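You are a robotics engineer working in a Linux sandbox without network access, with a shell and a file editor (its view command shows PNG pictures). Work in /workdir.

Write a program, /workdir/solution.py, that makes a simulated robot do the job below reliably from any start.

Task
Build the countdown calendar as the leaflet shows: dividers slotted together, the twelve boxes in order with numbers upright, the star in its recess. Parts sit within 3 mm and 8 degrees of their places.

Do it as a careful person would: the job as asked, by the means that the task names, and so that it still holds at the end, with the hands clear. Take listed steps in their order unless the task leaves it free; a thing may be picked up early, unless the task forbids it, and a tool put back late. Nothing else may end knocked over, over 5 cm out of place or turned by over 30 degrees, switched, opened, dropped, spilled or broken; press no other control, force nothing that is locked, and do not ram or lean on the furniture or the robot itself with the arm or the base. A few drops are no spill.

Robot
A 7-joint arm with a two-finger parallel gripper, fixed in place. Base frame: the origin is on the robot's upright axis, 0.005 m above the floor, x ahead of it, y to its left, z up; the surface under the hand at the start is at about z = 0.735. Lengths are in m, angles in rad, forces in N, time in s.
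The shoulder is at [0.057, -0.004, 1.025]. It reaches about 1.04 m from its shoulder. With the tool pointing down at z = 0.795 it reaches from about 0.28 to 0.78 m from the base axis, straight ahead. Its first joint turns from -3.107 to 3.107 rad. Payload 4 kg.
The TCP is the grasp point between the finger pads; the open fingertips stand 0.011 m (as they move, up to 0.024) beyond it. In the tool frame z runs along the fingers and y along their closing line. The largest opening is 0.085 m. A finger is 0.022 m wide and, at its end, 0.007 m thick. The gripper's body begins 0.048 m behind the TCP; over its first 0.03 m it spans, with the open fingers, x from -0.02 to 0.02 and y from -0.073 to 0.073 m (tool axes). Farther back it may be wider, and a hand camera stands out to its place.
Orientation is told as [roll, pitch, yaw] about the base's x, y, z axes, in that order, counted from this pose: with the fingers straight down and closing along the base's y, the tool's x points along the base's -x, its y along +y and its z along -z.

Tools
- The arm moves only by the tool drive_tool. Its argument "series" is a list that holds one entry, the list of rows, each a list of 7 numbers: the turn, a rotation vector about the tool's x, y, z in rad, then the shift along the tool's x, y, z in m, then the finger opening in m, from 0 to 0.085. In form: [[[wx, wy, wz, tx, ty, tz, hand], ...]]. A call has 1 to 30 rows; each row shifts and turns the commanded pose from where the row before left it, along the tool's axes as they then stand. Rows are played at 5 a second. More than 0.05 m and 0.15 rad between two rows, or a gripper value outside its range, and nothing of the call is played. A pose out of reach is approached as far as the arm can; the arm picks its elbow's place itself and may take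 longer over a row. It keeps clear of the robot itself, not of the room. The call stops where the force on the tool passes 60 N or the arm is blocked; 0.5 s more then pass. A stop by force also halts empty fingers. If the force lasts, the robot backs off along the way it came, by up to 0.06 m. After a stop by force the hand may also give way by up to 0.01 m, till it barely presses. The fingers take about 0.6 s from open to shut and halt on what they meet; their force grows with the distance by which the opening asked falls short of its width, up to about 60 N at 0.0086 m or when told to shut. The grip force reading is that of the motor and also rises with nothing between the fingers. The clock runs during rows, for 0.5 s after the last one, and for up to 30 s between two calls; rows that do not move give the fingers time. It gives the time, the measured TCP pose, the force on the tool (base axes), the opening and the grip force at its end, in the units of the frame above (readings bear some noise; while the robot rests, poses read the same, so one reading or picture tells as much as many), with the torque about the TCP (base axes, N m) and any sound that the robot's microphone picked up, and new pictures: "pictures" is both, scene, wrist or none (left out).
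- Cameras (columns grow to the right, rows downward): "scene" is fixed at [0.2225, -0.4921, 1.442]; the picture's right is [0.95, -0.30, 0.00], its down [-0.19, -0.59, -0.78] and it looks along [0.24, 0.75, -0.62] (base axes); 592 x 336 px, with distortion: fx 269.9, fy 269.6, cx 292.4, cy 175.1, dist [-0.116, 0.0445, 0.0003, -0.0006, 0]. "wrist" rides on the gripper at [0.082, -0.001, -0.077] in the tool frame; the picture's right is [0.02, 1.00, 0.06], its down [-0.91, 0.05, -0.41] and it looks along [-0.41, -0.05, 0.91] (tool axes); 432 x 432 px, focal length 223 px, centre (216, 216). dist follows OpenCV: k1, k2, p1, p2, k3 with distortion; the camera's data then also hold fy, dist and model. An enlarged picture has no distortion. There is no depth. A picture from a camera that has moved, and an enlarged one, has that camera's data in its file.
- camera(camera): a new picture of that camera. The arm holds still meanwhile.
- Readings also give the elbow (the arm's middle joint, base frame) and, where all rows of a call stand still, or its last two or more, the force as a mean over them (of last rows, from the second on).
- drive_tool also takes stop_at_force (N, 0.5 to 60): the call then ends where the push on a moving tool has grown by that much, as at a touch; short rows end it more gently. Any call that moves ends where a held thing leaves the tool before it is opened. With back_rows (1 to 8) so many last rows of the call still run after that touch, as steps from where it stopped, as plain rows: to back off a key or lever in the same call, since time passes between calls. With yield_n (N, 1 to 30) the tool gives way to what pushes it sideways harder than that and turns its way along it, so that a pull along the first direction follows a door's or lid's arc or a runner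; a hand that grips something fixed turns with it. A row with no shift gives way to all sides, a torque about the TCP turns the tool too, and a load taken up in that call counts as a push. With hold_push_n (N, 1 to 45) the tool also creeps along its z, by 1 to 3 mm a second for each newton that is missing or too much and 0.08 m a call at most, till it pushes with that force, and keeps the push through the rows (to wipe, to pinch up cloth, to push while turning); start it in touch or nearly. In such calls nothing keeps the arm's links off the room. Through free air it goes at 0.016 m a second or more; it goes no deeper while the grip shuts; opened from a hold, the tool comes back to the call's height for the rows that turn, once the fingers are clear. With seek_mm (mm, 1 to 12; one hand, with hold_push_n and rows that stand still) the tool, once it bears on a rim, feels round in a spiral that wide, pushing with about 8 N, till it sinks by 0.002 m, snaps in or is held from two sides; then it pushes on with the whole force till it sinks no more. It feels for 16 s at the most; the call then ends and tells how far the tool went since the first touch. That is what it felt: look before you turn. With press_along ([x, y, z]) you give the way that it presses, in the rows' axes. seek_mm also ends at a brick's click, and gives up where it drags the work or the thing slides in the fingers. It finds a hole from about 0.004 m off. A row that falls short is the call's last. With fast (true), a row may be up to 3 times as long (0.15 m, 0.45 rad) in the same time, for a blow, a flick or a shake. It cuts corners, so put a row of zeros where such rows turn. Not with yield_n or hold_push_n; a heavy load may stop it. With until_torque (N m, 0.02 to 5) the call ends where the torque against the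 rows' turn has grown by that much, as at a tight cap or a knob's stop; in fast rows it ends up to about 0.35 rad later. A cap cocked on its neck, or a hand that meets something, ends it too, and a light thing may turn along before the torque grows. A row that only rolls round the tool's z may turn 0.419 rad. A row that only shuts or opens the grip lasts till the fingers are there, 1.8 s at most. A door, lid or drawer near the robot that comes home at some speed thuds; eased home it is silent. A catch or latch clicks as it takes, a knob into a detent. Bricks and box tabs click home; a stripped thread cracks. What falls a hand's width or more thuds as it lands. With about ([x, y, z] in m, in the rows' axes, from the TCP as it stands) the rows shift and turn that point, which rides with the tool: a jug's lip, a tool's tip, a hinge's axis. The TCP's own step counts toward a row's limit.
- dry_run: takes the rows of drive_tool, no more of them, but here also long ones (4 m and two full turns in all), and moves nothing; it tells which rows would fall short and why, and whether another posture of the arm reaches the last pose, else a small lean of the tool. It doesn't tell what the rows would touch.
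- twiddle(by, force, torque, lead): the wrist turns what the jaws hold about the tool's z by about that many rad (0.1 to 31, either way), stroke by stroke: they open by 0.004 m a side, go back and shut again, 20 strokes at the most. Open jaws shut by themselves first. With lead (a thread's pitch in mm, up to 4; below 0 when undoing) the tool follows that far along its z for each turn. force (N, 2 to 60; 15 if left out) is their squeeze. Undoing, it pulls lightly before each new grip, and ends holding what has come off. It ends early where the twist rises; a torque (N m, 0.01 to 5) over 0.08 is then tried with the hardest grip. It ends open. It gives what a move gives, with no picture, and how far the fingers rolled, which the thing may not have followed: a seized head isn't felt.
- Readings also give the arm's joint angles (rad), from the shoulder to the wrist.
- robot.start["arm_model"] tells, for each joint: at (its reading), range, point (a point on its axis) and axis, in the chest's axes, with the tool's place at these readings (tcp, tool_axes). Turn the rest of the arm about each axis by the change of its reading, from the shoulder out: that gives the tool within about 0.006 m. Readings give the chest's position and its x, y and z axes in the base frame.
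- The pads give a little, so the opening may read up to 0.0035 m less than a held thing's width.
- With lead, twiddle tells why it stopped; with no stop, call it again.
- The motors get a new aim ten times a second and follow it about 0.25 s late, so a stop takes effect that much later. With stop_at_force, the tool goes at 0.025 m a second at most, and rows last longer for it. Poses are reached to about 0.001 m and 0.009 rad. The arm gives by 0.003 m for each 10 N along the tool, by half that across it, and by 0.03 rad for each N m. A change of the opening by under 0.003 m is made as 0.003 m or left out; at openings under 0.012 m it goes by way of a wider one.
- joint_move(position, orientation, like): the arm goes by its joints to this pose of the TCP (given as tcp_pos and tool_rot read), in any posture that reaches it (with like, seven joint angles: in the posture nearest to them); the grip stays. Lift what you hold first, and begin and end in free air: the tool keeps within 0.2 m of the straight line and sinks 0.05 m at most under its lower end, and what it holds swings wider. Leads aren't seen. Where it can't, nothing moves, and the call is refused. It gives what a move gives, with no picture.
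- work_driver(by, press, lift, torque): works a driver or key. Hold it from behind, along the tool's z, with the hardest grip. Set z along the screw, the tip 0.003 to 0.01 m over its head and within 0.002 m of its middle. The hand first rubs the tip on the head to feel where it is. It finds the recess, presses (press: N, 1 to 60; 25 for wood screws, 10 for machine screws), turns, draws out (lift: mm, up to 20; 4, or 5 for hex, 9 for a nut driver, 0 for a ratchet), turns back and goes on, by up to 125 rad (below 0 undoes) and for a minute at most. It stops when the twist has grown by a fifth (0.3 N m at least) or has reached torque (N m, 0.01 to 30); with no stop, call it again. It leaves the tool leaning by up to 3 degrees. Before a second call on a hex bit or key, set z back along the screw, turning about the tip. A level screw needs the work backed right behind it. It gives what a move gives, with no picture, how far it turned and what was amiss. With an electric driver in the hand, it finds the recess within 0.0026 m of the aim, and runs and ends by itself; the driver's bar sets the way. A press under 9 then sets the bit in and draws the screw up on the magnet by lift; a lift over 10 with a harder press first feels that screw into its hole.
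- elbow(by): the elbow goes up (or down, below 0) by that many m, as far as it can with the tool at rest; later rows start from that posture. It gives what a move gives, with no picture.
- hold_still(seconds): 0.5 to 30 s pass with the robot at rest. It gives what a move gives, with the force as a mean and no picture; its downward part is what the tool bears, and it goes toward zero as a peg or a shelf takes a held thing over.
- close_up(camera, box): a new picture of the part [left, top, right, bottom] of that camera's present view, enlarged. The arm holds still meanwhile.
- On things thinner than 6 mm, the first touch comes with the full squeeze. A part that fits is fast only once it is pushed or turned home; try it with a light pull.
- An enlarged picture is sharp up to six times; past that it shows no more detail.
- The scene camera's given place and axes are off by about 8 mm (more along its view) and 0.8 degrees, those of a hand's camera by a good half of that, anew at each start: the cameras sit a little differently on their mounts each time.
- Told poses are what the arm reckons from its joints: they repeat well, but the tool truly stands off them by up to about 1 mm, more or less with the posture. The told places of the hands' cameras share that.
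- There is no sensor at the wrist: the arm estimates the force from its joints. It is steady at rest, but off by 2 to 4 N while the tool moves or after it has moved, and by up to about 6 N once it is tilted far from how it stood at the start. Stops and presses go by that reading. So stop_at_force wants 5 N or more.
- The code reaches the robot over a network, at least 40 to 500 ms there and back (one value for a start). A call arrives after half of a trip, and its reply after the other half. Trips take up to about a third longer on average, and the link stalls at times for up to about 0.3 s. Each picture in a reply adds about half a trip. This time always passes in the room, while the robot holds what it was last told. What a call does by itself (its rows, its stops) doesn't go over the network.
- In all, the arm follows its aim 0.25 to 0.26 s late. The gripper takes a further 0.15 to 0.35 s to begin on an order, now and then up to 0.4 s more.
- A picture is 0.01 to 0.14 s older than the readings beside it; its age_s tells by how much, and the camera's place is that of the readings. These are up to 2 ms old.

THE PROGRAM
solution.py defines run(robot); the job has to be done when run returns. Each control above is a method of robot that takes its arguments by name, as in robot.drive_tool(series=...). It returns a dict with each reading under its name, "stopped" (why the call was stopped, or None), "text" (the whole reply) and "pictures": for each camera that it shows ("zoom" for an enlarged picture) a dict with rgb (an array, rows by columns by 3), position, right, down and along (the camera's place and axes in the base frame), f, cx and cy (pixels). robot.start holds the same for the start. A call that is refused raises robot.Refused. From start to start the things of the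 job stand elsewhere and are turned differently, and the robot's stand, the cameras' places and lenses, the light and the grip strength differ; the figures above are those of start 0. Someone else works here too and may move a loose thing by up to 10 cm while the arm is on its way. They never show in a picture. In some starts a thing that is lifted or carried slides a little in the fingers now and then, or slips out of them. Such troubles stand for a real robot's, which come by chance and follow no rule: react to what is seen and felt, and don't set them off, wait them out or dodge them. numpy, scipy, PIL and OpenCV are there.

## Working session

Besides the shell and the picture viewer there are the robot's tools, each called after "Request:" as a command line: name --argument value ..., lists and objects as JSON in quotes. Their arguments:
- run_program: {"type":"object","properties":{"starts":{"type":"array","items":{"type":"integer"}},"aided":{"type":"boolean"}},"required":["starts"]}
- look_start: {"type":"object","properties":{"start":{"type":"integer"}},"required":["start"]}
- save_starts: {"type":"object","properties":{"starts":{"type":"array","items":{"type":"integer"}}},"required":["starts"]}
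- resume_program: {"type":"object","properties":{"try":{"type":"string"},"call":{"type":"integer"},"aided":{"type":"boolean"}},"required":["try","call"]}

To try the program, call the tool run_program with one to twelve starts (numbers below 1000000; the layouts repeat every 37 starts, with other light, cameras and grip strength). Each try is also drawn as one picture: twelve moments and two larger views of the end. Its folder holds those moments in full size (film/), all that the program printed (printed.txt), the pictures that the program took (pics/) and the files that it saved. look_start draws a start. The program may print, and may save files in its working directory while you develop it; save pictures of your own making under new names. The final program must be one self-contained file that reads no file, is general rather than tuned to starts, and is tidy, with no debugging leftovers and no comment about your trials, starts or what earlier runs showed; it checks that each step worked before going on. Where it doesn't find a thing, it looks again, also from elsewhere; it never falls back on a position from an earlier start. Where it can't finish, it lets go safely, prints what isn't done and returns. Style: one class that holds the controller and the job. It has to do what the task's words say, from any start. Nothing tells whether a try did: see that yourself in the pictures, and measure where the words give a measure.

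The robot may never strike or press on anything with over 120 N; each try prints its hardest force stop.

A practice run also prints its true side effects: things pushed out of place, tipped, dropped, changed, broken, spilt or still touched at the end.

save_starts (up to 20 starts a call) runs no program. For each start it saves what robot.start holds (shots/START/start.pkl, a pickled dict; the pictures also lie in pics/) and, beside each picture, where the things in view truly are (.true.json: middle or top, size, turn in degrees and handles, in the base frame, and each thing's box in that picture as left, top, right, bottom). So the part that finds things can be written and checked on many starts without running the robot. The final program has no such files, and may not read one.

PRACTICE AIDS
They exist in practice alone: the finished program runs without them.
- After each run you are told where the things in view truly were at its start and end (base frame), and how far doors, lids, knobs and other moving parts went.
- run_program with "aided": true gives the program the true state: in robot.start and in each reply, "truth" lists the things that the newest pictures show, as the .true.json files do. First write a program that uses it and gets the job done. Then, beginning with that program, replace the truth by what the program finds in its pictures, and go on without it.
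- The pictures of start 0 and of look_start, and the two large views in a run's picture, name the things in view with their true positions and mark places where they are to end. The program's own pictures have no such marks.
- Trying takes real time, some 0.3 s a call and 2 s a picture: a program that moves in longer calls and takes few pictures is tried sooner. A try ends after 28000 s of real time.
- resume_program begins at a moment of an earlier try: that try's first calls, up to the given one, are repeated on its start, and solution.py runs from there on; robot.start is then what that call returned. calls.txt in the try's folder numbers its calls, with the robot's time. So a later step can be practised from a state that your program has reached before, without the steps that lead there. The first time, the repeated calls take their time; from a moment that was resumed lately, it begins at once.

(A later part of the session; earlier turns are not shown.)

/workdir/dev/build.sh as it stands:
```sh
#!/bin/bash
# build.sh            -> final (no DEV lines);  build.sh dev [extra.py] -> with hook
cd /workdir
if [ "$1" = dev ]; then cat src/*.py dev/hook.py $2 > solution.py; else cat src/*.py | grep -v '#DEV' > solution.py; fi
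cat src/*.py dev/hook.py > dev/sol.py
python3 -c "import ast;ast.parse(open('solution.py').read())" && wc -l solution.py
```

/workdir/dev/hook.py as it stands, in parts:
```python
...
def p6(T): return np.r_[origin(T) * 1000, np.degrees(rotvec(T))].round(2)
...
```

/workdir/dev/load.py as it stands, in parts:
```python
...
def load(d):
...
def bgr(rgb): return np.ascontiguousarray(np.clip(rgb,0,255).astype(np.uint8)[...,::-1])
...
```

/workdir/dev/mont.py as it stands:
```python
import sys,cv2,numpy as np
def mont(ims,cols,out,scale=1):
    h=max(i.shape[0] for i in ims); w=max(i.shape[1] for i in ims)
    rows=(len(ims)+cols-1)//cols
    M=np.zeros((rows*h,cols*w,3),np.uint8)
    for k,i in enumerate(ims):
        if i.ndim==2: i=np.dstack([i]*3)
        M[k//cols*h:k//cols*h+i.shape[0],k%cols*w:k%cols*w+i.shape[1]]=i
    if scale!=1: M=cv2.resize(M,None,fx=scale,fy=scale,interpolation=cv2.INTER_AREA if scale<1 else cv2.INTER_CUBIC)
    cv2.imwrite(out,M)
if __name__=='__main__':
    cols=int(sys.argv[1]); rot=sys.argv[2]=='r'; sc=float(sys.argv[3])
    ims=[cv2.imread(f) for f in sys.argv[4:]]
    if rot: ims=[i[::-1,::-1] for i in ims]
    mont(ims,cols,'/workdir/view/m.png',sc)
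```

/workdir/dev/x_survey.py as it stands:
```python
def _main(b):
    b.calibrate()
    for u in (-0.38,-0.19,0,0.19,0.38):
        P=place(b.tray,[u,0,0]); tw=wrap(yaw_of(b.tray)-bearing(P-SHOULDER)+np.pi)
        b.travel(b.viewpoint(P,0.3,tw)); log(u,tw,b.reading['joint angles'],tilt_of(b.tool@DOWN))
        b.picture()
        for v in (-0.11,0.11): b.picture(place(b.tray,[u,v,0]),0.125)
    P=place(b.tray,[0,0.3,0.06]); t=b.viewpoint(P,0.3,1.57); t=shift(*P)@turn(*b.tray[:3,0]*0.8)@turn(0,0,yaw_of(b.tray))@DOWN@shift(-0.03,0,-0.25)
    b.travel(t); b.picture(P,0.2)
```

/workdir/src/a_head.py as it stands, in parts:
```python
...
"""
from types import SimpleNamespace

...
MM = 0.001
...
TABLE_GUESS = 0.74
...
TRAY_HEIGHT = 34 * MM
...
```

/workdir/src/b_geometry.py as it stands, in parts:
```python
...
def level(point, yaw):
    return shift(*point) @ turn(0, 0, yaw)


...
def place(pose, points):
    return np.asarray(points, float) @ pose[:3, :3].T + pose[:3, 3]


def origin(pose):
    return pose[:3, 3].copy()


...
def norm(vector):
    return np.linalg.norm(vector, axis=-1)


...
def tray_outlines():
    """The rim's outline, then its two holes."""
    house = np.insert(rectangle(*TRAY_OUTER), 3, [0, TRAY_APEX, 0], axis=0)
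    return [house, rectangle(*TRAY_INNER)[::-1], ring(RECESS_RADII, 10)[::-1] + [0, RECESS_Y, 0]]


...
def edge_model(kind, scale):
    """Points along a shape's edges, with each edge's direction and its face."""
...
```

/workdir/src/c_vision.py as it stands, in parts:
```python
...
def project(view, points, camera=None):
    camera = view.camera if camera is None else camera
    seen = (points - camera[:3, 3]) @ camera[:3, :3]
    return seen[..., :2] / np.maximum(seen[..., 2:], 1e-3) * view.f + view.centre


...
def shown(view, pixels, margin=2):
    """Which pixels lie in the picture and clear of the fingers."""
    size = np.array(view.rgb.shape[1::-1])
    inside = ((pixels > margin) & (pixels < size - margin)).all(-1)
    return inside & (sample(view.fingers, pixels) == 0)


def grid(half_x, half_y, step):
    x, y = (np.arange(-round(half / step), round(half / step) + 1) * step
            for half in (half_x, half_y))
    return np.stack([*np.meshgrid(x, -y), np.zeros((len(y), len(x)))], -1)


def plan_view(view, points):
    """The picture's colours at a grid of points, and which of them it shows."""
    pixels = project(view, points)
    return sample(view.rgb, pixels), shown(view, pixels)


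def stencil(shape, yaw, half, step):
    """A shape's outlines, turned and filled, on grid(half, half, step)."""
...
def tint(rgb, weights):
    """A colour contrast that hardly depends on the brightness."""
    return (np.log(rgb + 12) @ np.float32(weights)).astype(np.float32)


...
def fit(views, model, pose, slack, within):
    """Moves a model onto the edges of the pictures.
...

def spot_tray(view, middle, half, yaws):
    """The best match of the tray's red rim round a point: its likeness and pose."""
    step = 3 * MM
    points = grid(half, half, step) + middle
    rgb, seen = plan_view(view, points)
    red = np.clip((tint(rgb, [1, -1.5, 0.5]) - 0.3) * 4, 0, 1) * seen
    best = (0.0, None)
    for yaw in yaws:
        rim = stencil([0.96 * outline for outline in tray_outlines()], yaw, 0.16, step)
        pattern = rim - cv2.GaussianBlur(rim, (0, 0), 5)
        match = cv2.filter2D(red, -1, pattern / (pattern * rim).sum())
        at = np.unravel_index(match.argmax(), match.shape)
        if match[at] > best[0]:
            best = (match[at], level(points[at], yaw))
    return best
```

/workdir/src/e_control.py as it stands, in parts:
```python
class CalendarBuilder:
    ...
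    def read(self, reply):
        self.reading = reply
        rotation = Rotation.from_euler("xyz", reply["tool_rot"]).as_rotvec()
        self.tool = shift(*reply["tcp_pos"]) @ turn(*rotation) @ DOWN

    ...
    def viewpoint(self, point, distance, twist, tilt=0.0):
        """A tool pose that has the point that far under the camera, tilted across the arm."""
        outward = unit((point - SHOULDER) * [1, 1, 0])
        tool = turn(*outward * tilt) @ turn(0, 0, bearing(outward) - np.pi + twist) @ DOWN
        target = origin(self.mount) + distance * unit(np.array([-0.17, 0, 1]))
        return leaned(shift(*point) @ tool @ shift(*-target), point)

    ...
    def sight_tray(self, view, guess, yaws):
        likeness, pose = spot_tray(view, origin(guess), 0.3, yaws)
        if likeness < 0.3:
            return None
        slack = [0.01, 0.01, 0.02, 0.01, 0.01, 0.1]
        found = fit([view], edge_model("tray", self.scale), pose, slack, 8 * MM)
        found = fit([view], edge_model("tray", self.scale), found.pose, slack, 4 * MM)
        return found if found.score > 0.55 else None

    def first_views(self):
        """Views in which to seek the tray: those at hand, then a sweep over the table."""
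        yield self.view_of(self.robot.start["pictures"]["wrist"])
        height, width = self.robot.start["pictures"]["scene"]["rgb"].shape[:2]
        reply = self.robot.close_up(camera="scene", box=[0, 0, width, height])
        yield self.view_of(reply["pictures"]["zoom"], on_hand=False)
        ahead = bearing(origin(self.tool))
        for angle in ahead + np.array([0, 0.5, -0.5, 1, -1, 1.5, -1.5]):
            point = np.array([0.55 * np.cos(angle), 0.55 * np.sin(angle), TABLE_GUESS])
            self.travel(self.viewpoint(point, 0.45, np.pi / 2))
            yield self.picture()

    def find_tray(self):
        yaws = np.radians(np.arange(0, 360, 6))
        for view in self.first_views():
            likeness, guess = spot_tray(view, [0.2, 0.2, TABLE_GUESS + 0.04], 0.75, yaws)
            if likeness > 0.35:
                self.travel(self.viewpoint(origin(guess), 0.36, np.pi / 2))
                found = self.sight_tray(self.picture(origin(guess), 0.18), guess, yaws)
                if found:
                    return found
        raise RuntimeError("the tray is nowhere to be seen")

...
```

View /workdir/view/m.png

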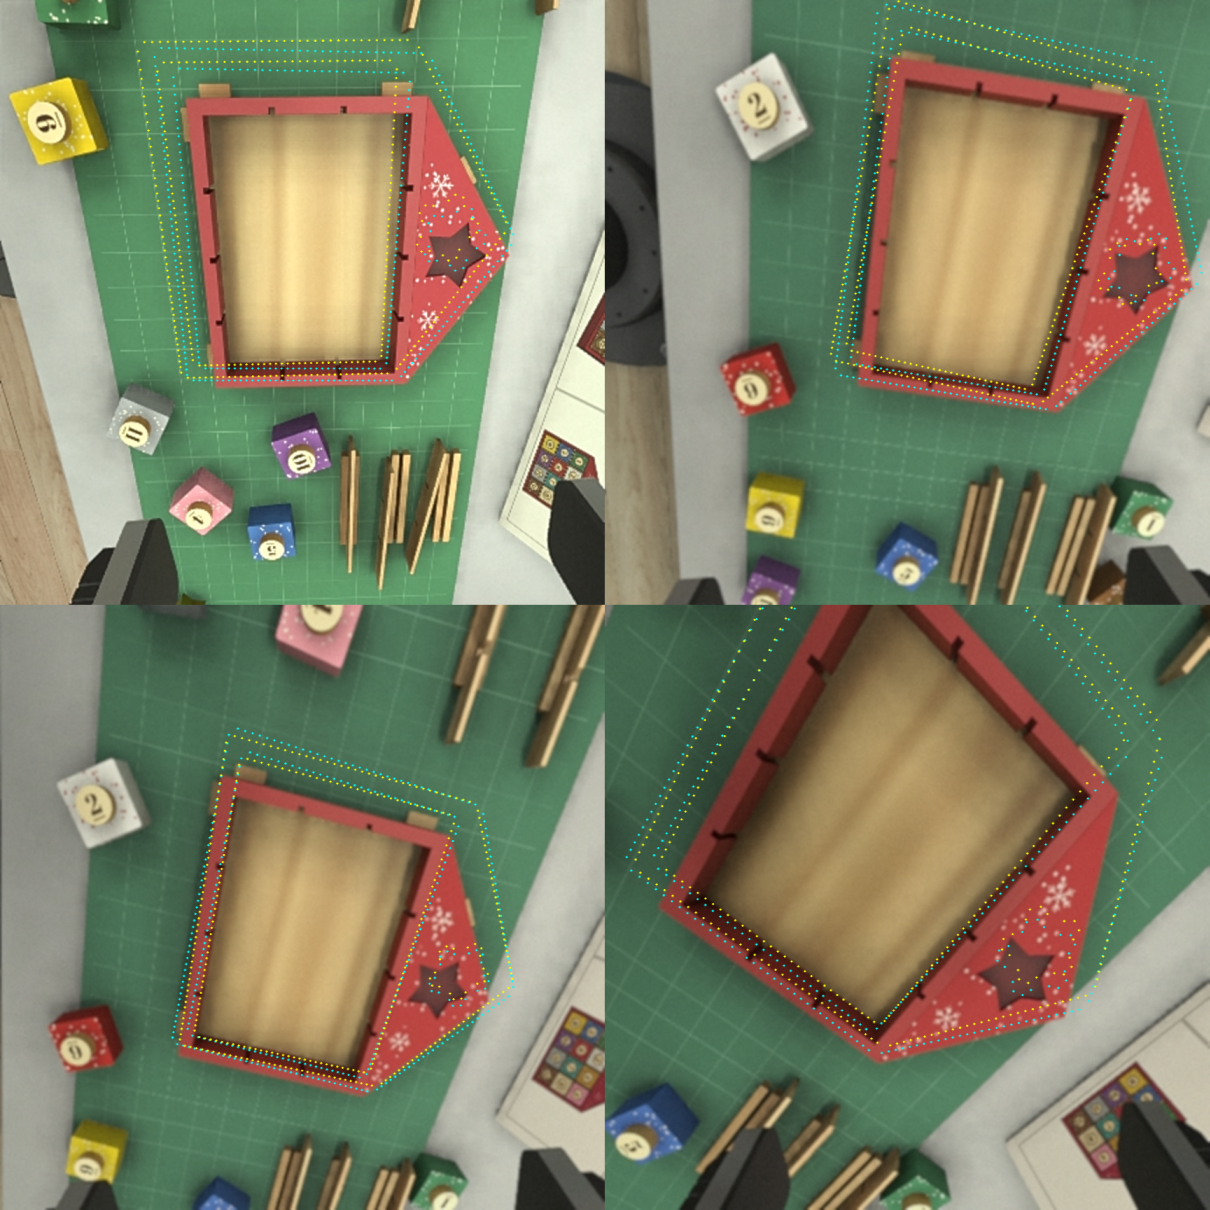

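```bash
cd /workdir && ls shots/8 shots/8/pics; python3 - <<'E'
import json,glob
for k in range(37):
    T={}
    for f in glob.glob(f'shots/{k}/**/*.true.json',recursive=True):
        d=json.load(open(f))
        L=d if isinstance(d,list) else d.get('things',d)
        if k==8 and not T: print(L[:2] if isinstance(L,list) else d)
        for t in L: T[t['name']]=t
    b=[t for n,t in T.items() if 'box' in n][:1]; dv=[t for n,t in T.items() if 'long' in n][:1]
    print(k,[t['size'] for t in b+dv],[ (t.get('middle') or t.get('top')) for t in dv])
E
```

```text
shots/8:
pics
start.pkl

shots/8/pics:
000_scene.json
000_scene.png
000_scene.true.json
000_wrist.json
000_wrist.png
000_wrist.true.json
0 [[0.037, 0.037, 0.039], [0.169, 0.003, 0.028]] [None]
1 [[0.038, 0.038, 0.04], [0.171, 0.003, 0.029]] [None]
2 [[0.039, 0.039, 0.041], [0.175, 0.003, 0.029]] [None]
3 [[0.039, 0.039, 0.042], [0.178, 0.003, 0.03]] [None]
4 [[0.038, 0.038, 0.041], [0.174, 0.003, 0.029]] [None]
5 [[0.038, 0.038, 0.04], [0.171, 0.003, 0.029]] [None]
6 [[0.039, 0.039, 0.042], [0.178, 0.003, 0.03]] [None]
7 [[0.039, 0.039, 0.042], [0.179, 0.003, 0.03]] [None]
[{'name': 'long divider', 'centre': [0.362, 0.521, 0.753], 'size': [0.167, 0.003, 0.028], 'yaw': 117.0, 'tilt': 0, 'foot_top_z': [0.739, 0.766]}, {'name': 'long divider', 'centre': [0.397, 0.56, 0.753], 'size': [0.167, 0.003, 0.028], 'yaw': 135.0, 'tilt': 0, 'foot_top_z': [0.739, 0.766]}]
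8 [[0.037, 0.037, 0.039], [0.167, 0.003, 0.028]] [None]
9 [[0.038, 0.038, 0.04], [0.172, 0.003, 0.029]] [None]
10 [[0.037, 0.037, 0.039], [0.169, 0.003, 0.028]] [None]
11 [[0.039, 0.039, 0.042], [0.179, 0.003, 0.03]] [None]
12 [[0.038, 0.038, 0.04], [0.171, 0.003, 0.028]] [None]
13 [[0.039, 0.039, 0.041], [0.177, 0.003, 0.03]] [None]
14 [[0.037, 0.037, 0.039], [0.166, 0.003, 0.028]] [None]
15 [[0.039, 0.039, 0.042], [0.179, 0.003, 0.03]] [None]
16 [[0.039, 0.039, 0.041], [0.177, 0.003, 0.03]] [None]
17 [[0.038, 0.038, 0.04], [0.172, 0.003, 0.029]] [None]
18 [[0.039, 0.039, 0.041], [0.175, 0.003, 0.029]] [None]
19 [[0.037, 0.037, 0.039], [0.167, 0.003, 0.028]] [None]
20 [[0.037, 0.037, 0.039], [0.168, 0.003, 0.028]] [None]
21 [[0.039, 0.039, 0.042], [0.179, 0.003, 0.03]] [None]
22 [[0.037, 0.037, 0.039], [0.168, 0.003, 0.028]] [None]
23 [[0.038, 0.038, 0.041], [0.175, 0.003, 0.029]] [None]
24 [[0.039, 0.039, 0.041], [0.175, 0.003, 0.029]] [None]
25 [[0.038, 0.038, 0.04], [0.173, 0.003, 0.029]] [None]
26 [[0.039, 0.039, 0.042], [0.178, 0.003, 0.03]] [None]
27 [[0.039, 0.039, 0.041], [0.177, 0.003, 0.03]] [None]
28 [[0.039, 0.039, 0.042], [0.179, 0.003, 0.03]] [None]
29 [[0.038, 0.038, 0.04], [0.171, 0.003, 0.028]] [None]
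30 [[0.039, 0.039, 0.041], [0.176, 0.003, 0.029]] [None]
31 [[0.037, 0.037, 0.039], [0.169, 0.003, 0.028]] [None]
32 [[0.038, 0.038, 0.04], [0.172, 0.003, 0.029]] [None]
33 [[0.039, 0.039, 0.042], [0.178, 0.003, 0.03]] [None]
34 [[0.038, 0.038, 0.04], [0.173, 0.003, 0.029]] [None]
35 [[0.037, 0.037, 0.04], [0.17, 0.003, 0.028]] [None]
36 [[0.037, 0.037, 0.04], [0.17, 0.003, 0.028]] [None]
```

```bash
cd /workdir && for f in runs/010_start8/pics/000_wrist.json runs/010_start8/pics/003_zoom.json runs/010_start22/pics/000_wrist.json runs/010_start22/pics/003_zoom.json runs/010_start22/pics/013_zoom.json runs/010_start0/pics/002_zoom.json; do python3 -c "import json,sys;print(json.load(open('$f')))"; done; head -8 runs/010_start8/calls.txt | cut -c1-200; python3 - <<'E'
import json
for k in (8,22):
  for c in ('scene','wrist'):
    d=json.load(open(f'/workdir/shots/{k}/pics/000_{c}.true.json'))
    L=d if isinstance(d,list) else d.get('things',d)
    print(k,[(t['name'],t['centre'],t['size']) for t in L if 'frame' in t['name'] or 'yellow' in t['name']])
E
```

```text
{'position': [0.3344, 0.0963, 1.1088], 'right': [0.0988, 0.9945, 0.0332], 'down': [0.8611, -0.1022, 0.498], 'along': [0.4987, -0.0206, -0.8665], 'f': 276.7, 'cx': 216.0, 'cy': 216.0, 'age_s': 0.096}
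{'position': [0.3779, 0.3736, 1.135], 'right': [0.8003, 0.5987, 0.0307], 'down': [0.5078, -0.7043, 0.4961], 'along': [0.3187, -0.3814, -0.8677], 'f': 406.6, 'cx': 223.3, 'cy': 317.4, 'age_s': 0.084}
{'position': [0.016, 0.4398, 1.0803], 'right': [0.0904, 0.9959, -0.0028], 'down': [0.8765, -0.0782, 0.4749], 'along': [0.4728, -0.0454, -0.8801], 'f': 228.5, 'cx': 216.0, 'cy': 216.0, 'age_s': 0.047}
{'position': [0.3677, 0.392, 1.1351], 'right': [0.7709, 0.6369, -0.0018], 'down': [0.5608, -0.6776, 0.4757], 'along': [0.3017, -0.3677, -0.8797], 'f': 409.5, 'cx': 209.7, 'cy': 356.7, 'age_s': 0.032}
{'position': [0.4154, 0.429, 1.0075], 'right': [0.3157, 0.9489, -0.0043], 'down': [0.8363, -0.2761, 0.4737], 'along': [0.4483, -0.1531, -0.8807], 'f': 345.1, 'cx': 231.1, 'cy': 326.3, 'age_s': 0.026}
{'position': [0.4925, 0.2354, 1.1352], 'right': [0.9216, 0.3832, -0.0624], 'down': [0.3743, -0.8339, 0.4057], 'along': [0.1034, -0.3972, -0.9119], 'f': 419.9, 'cx': 190.5, 'cy': 324.5, 'age_s': 0.041}
1 1.3 s close_up
2 4.9 s drive_tool
3 5.3 s close_up
4 7.1 s drive_tool
5 7.5 s camera
6 11.3 s drive_tool
7 11.6 s camera
8 15.2 s drive_tool
8 [('yellow countdown box', [0.266, 0.289, 0.758], [0.037, 0.037, 0.039])]
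8 [('yellow countdown box', [0.266, 0.289, 0.758], [0.037, 0.037, 0.039])]
22 [('yellow countdown box', [0.427, 0.159, 0.756], [0.037, 0.037, 0.039])]
22 [('yellow countdown box', [0.427, 0.159, 0.756], [0.037, 0.037, 0.039])]
```

```bash
cd /workdir && python3 - <<'E'
import re
s=open('src/c_vision.py').read()
i=s.index('def spot_tray')
s=s[:i]+'''def spot_tray(view, middle, half, yaws, scale):
    """The best match of the tray's red rim round a point: its likeness and pose."""
    step = 3 * MM
    points = grid(half, half, step) + [middle[0], middle[1], TABLE_GUESS + TRAY_HEIGHT]
    rgb, seen = plan_view(view, points)
    red = np.clip((tint(rgb, [1, -1.5, 0.5]) - 0.3) * 4, 0, 1) * seen
    eye, best = origin(view.camera), (0.0, None)
    for yaw, size in product(yaws, np.arange(0.82, 1.15, 0.04)):
        rim = stencil([size * outline for outline in tray_outlines()], yaw, 0.18, step)
        pattern = rim - cv2.GaussianBlur(rim, (0, 0), 5)
        match = cv2.filter2D(red, -1, pattern / (pattern * rim).sum())
        at = np.unravel_index(match.argmax(), match.shape)
        if match[at] > best[0]:
            best = (match[at], level(eye + (points[at] - eye) * scale / size, yaw))
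    return best
'''
open('src/c_vision.py','w').write(s)
s=open('src/a_head.py').read()
s=s.replace('from types import','from itertools import product\nfrom types import')
open('src/a_head.py','w').write(s)
s=open('src/e_control.py').read()
s=s.replace('spot_tray(view, origin(guess), 0.3, yaws)','spot_tray(view, origin(guess), 0.25, yaws, self.scale)')
s=s.replace('spot_tray(view, [0.2, 0.2, TABLE_GUESS + 0.04], 0.75, yaws)','spot_tray(view, origin(self.tool), 0.7, yaws[::2], self.scale)')
s=s.replace("self.viewpoint(point, 0.45, np.pi / 2)","self.viewpoint(point, 0.4, np.pi / 2)")
s=s.replace("[0, 0.5, -0.5, 1, -1, 1.5, -1.5]","[0, 0.5, 1, 0, -0.5, -1]")
open('src/e_control.py','w').write(s)
E
dev/build.sh dev dev/x_survey.py
cat > /tmp/t.py <<'E'
import sys; sys.path.insert(0,'dev')
from load import *
import time
ims=[]
for k,idx in ((8,[0,1,2]),(22,[0,1,2,5,6,7,8,9,10,11])):
    R,vs=load(f'runs/010_start{k}')
    for i in idx:
        v=vs[i]; yaws=np.radians(np.arange(0,360,6)); t=time.time()
        l,g=spot_tray(v,[0.4,0.35],0.25 if i>1 else 0.7,yaws if i>1 else yaws[::2],0.96)
        m=edge_model('tray',0.96)
        slack=[0.01,0.01,0.02,0.01,0.01,0.1]
        f=fit([v],m,g,slack,8*MM); f2=fit([v],m,f.pose,slack,4*MM)
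        print(k,v.file[-13:],round(l,2),p6(g),round(f2.score,2),p6(f2.pose),round(time.time()-t,1))
E
python3 /tmp/t.py; python3 dev/mont.py 5 n 0.9 $(ls runs/010_start21/pics/*.png | tail -16 | head -15 | awk '{a[NR]=$0} END{for(j=1;j<=3;j++)for(i=j;i<=15;i+=3)print a[i]}')
```

```text
575 solution.py
8 000_wrist.png 0.46 [442.81 333.61 716.84   0.     0.   -48.  ] 0.72 [441.92 334.57 727.52  -0.42   0.59 -52.54] 1.8
8 /001_zoom.png 0.61 [440.51 317.73 729.81   0.     0.   -48.  ] 0.96 [437.88 319.16 750.45  -0.09   0.26 -52.58] 1.7
8 /003_zoom.png 0.85 [436.06 313.77 732.02   0.     0.   -54.  ] 0.98 [434.2  314.84 746.     0.1    0.21 -52.63] 1.2
22 000_wrist.png 0.44 [458.54 397.89 721.7    0.     0.   120.  ] 0.44 [456.91 401.46 718.31   0.38  -1.08 122.08] 1.7
22 /001_zoom.png 0.62 [431.01 444.59 696.98   0.     0.   -60.  ] 0.48 [424.62 413.45 712.51   0.84  -0.05 -57.82] 1.7
22 /003_zoom.png 0.8 [433.9  398.7  732.01   0.     0.   -60.  ] 0.97 [432.52 397.28 750.22   0.77  -0.55 -58.09] 1.2
22 /011_zoom.png 0.8 [434.67 394.1  732.01   0.     0.   -60.  ] 0.97 [432.83 396.01 749.92   0.77  -0.71 -58.05] 1.2
22 /013_zoom.png 0.85 [428.35 397.74 746.85   0.     0.   -60.  ] 0.97 [427.85 396.4  752.96   0.84  -0.21 -58.06] 1.1
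22 /015_zoom.png 0.77 [436.26 388.63 741.08   0.     0.   -60.  ] 0.97 [434.5  390.76 754.81   0.47  -0.33 -57.79] 1.1
22 /018_zoom.png 0.81 [425.81 400.71 748.15   0.     0.   -60.  ] 0.98 [425.96 398.65 753.87   0.56  -0.53 -58.38] 1.2
22 /021_zoom.png 0.89 [430.74 388.86 746.85   0.     0.   -60.  ] 0.97 [429.79 387.98 753.73  -0.28  -0.69 -58.07] 1.2
22 /023_zoom.png 0.85 [429.49 381.22 748.1    0.     0.   -60.  ] 0.99 [428.81 382.81 756.39  -0.69  -0.1  -58.38] 1.2
22 /026_zoom.png 0.83 [422.05 393.2  746.88   0.     0.   -60.  ] 0.96 [421.63 390.41 753.56  -0.36   0.45 -58.08] 1.2
```

View /workdir/view/m.png

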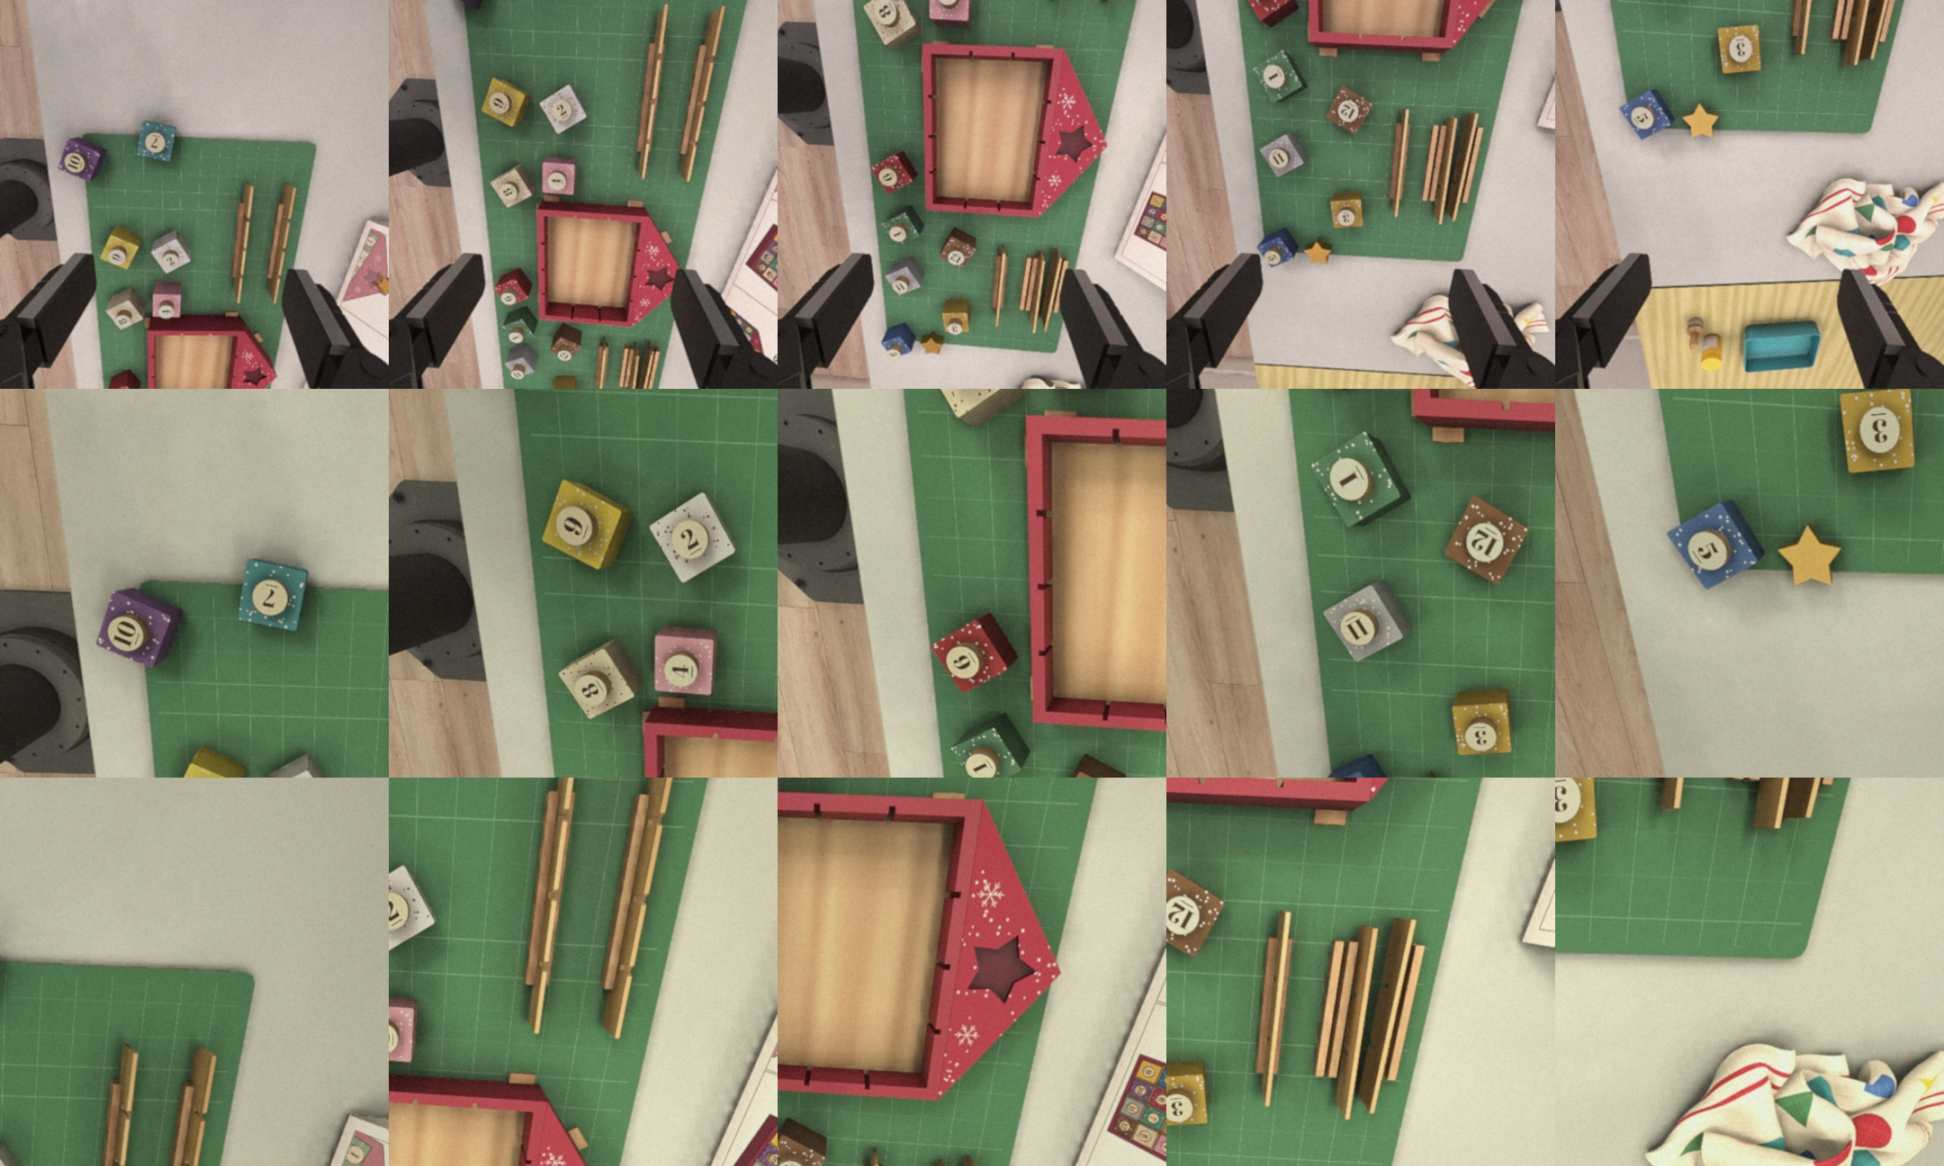

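```bash
cd /workdir && cat >> dev/load.py <<'E'
COL='green white gold pink blue red teal cream yellow purple silver brown'.split()
def truth(k):
    T=[]
    for f in sorted(glob.glob(f'/workdir/shots/{k}/pics/*.true.json')):
        d=json.load(open(f)); L=d if isinstance(d,list) else d.get('things',d)
        for t in L:
            if not any(t['name']==u['name'] and t['centre']==u['centre'] for u in T): T.append(t)
    for t in T:
        if 'countdown box' in t['name']: t['n']=COL.index(t['name'].split()[0])+1
    return T
E
cat > /tmp/t.py <<'E'
import sys; sys.path.insert(0,'dev')
from load import *
ims=[]
for k in (0,1,5,19,23,32,35):
    R,vs=load(f'runs/010_start{k}'); st=R['state']; s=st['scale']
    vs=[v for v in vs[-16:-1] if 'zoom' in v.file]
    row=[np.zeros((111,111,3),np.uint8)]*12
    for t in truth(k):
        if 'n' not in t: continue
        P=level(np.array(t['centre'])+[0,0,0.021*s],np.radians(t['yaw']))
        g=place(P,grid(0.022,0.022,0.0004)*s)
        c=[(norm(origin(v.camera)-origin(P)),i) for i,v in enumerate(vs) if shown(v,project(v,g[::10,::10])).all()]
        if c: row[t['n']-1]=bgr(plan_view(vs[min(c)[1]],g)[0])
    ims+=row
mont(ims,12,'view/m.png',1.2)
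E
python3 /tmp/t.py
```

```text
(no output)
```

View /workdir/view/m.png

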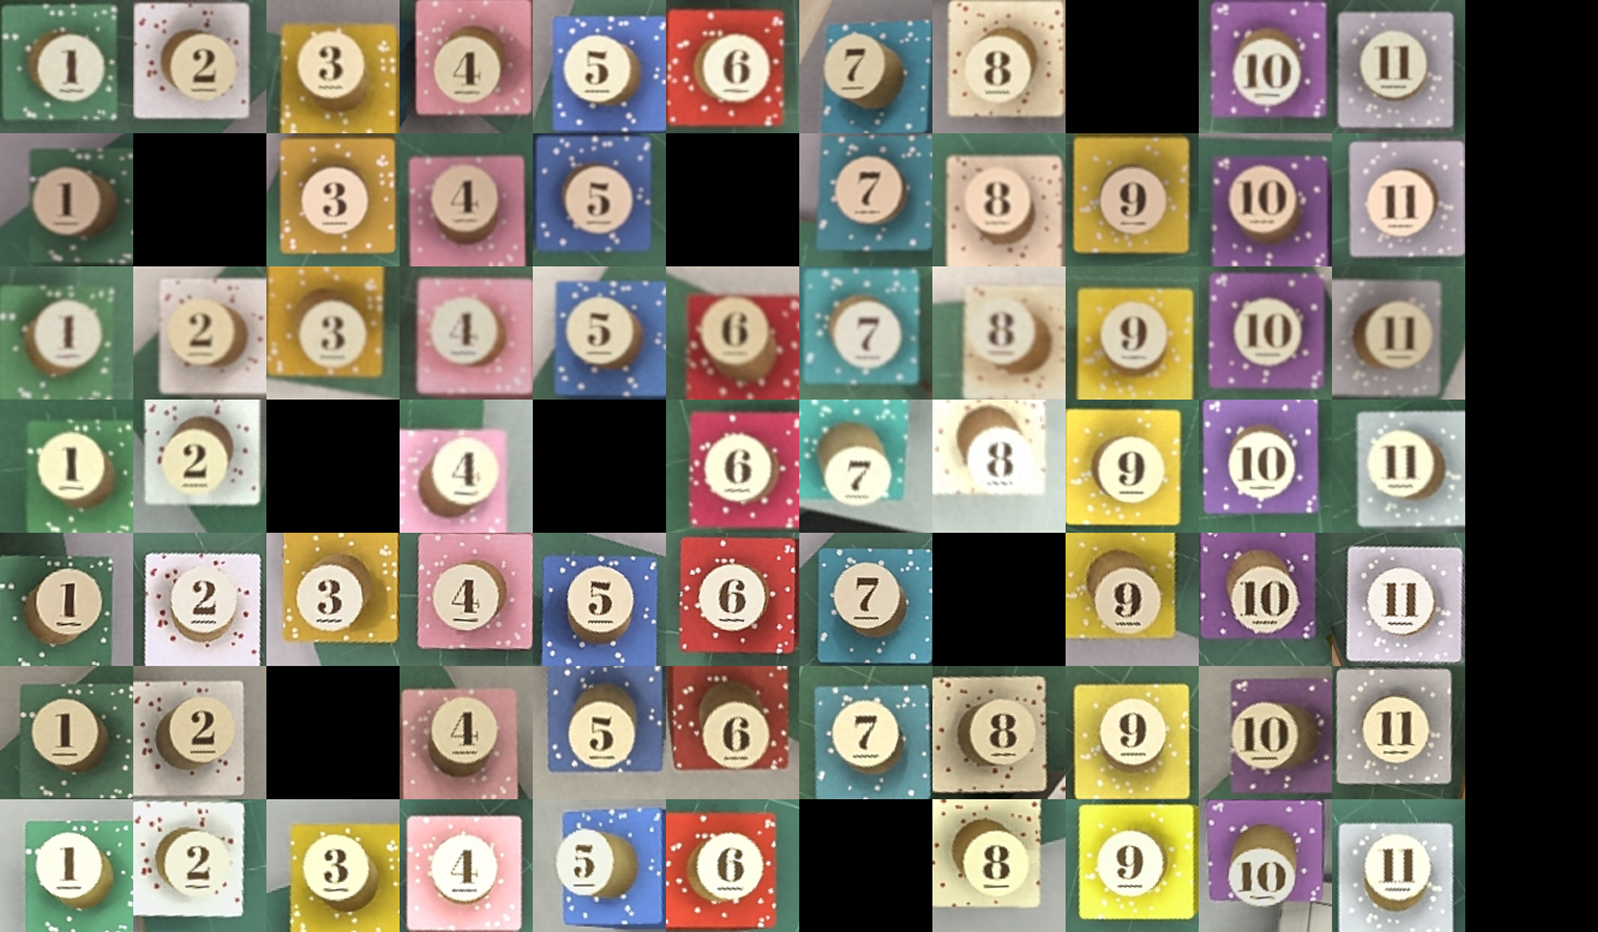

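```bash
cd /workdir && cat > dev/mktpl.py <<'E'
import sys; sys.path.insert(0,'dev')
from load import *
G=grid(0.012,0.012,0.00025); r=norm(G)
def ink(v,P,s):
    g=plan_view(v,place(P,G*s))[0].mean(-1); w=np.percentile(g[r<0.0095],75)
    return np.clip(1-g/w,-.1,1)*(r<0.0099)
acc={n:[] for n in range(1,13)}; data=[]
for k in (0,1,5,19,23,32,35,6,21):
    R,vs=load(f'runs/010_start{k}'); st=R['state']; s=st['scale']; m=edge_model('box',s)
    vs=[v for v in vs[-16:-1] if 'zoom' in v.file]; data.append((k,st,vs))
    for t in truth(k):
        if 'n' not in t or t['tilt']>1: continue
        P=level(np.array(t['centre'])+[0,0,0.021*s],np.radians(t['yaw']))
        g=place(P,grid(0.022,0.022,0.004)*s)
        c=[v for v in vs if shown(v,project(v,g)).all()]
        if not c: continue
        f=fit(c,m,P,[.001,.001,.0005,.001,.001,.01],2*MM)
        if f.score>0.7: acc[t['n']]+=[ink(v,f.pose,s) for v in c]
T={n:np.mean(a,0) for n,a in acc.items() if a}
t12=np.maximum(np.roll(T[1],-16,1),np.roll(T[2],12,1)); t12[76:]=T[11][76:]
for it in range(2):
  acc[12]=[]
  for k,st,vs in data:
    s=st['scale']; m=edge_model('box',s)
    for v in vs:
        eye=origin(v.camera); d=v.camera[:3,:3]@np.r_[(216-v.centre)/v.f,1]; z=st['mat']+.042*s
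        pts=grid(.16,.16,.001)*s+eye+d*(z-eye[2])/d[2]; g,seen=plan_view(v,pts); g=-g.mean(-1)*seen; best=(0,)
        for a in range(0,360,8):
            t=cv2.warpAffine(cv2.GaussianBlur(t12,(0,0),1),cv2.getRotationMatrix2D((48,48),a,1),(97,97))[20:77:4,20:77:4].astype(np.float32)
            c=cv2.matchTemplate(g,t,cv2.TM_CCOEFF_NORMED)*seen[7:-7,7:-7]; at=np.unravel_index(c.argmax(),c.shape)
            if c[at]>best[0]: best=(c[at],level(pts[at[0]+7,at[1]+7],np.radians(a)))
        if best[0]>0.78:
            f=fit([v],m,best[1],[.001,.001,.001,.001,.001,.1],2*MM)
            if f.score>0.7: acc[12].append(ink(v,f.pose,s))
  t12=np.mean(acc[12],0); print(len(acc[12]))
T[12]=t12
print({n:len(a) for n,a in acc.items()})
pickle.dump(T,open('dev/tpl.pkl','wb'))
mont([np.uint8(255-np.clip(T[n],0,1)*255) for n in T],6,'view/m.png',2)
E
time python3 dev/mktpl.py; ls runs/005_start0 | head -60 | tr '\n' ' '; ls runs/006_start0 | tr '\n' ' '; cat dev/base.py | head -30
```

```text
9
9
{1: 8, 2: 7, 3: 7, 4: 9, 5: 6, 6: 7, 7: 4, 8: 6, 9: 7, 10: 7, 11: 9, 12: 9}
calls.txt film film.png long00_0.pkl long00_0.png long01_0.pkl long01_0.png long02_0.pkl long02_0.png parts00_0.pkl parts00_0.png parts00_1.pkl parts00_1.png parts00_2.pkl parts00_2.png parts00_3.pkl parts00_3.png parts01_0.pkl parts01_0.png parts01_1.pkl parts01_1.png parts01_2.pkl parts01_2.png parts01_3.pkl parts01_3.png parts02_0.pkl parts02_0.png parts02_1.pkl parts02_1.png parts02_2.pkl parts02_2.png parts02_3.pkl parts02_3.png parts03_0.pkl parts03_0.png parts03_1.pkl parts03_1.png parts03_2.pkl parts03_2.png parts03_3.pkl parts03_3.png parts04_0.pkl parts04_0.png parts04_1.pkl parts04_1.png parts04_2.pkl parts04_2.png parts04_3.pkl parts04_3.png pics printed.txt solution.py tray00_0.pkl tray00_0.png tray00_1.pkl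 tray00_1.png tray01_0.pkl tray01_0.png tray02_0.pkl tray02_0.png around0.pkl around0.png around1.pkl around1.png around2.pkl around2.png calls.txt done0.pkl done0.png done1.pkl done1.png done2.pkl done2.png film film.png groove.pkl groove.png groovez.pkl groovez.png held0.pkl held0.png held0z.pkl held0z.png held1.pkl held1.png held1z.pkl held1z.png held2.pkl held2.png held2z.pkl held2z.png hover0.pkl hover0.png hover0z.pkl hover0z.png hover1.pkl hover1.png hover1z.pkl hover1z.png hover2.pkl hover2.png hover2z.pkl hover2z.png in0.pkl in0.png in0z.pkl in0z.png in1.pkl in1.png in1z.pkl in1z.png in2.pkl in2.png in2z.pkl in2z.png over0.pkl over0.png over0z.pkl over0z.png over1.pkl over1.png over1z.pkl over1z.png over2.pkl over2.png over2z.pkl over2z.png pics printed.txt shut0.pkl shut0.png shut1.pkl shut1.png shut2.pkl shut2.png solution.py import numpy as np, pickle, cv2
from scipy.spatial.transform import Rotation as Rot
np.set_printoptions(precision=4,suppress=True,linewidth=200)
DOWN=np.diag([-1.,1.,-1.])
def RR(yaw,pitch=0.,roll=0.):
    return Rot.from_euler('xyz',[roll,pitch,yaw]).as_matrix()@DOWN
class B:
    def __init__(s,robot):
        s.r=robot; s.take(robot.start); s.gap=min(0.085,robot.start['finger_gap']); s.n=0; s.log=[]
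    def take(s,o):
        s.o=o
        if 'tcp_pos' in o:
            s.p=np.array(o['tcp_pos']); s.R=Rot.from_euler('xyz',o['tool_rot']).as_matrix()@DOWN
        return o
    def rows(s,p,R,gap,step=0.04,ang=0.14):
        rv=Rot.from_matrix(s.R.T@R).as_rotvec(); d=np.array(p)-s.p
        n=max(1,int(np.ceil(max(np.linalg.norm(d)/step,np.linalg.norm(rv)/ang))))
        out=[]; Rc=s.R
        for i in range(n):
            out.append([*map(float,rv/n),*map(float,Rc.T@d/n),float(gap)]); Rc=Rc@Rot.from_rotvec(rv/n).as_matrix()
        return out
    def move(s,p,R=None,gap=None,step=0.04,**k):
        R=s.R if R is None else R
        if gap is not None: s.gap=gap
        rows=s.rows(p,R,s.gap,step)
        for i in range(0,len(rows),30):
            s.take(s.r.drive_tool(series=[rows[i:i+30]],**k))
        print('move',np.array(p),'err',(s.p-p)*1000,np.degrees(Rot.from_matrix(s.R@R.T).as_rotvec()),s.o['stopped'],'F',s.o['force'],'gap',s.o['finger_gap'],s.o['grasp_force'],'t',s.o['clock'])
        return s.o
    def pic(s,name,box=None,cam='wrist'):
real	0m15.506s
user	0m14.130s
sys	0m0.884s
```

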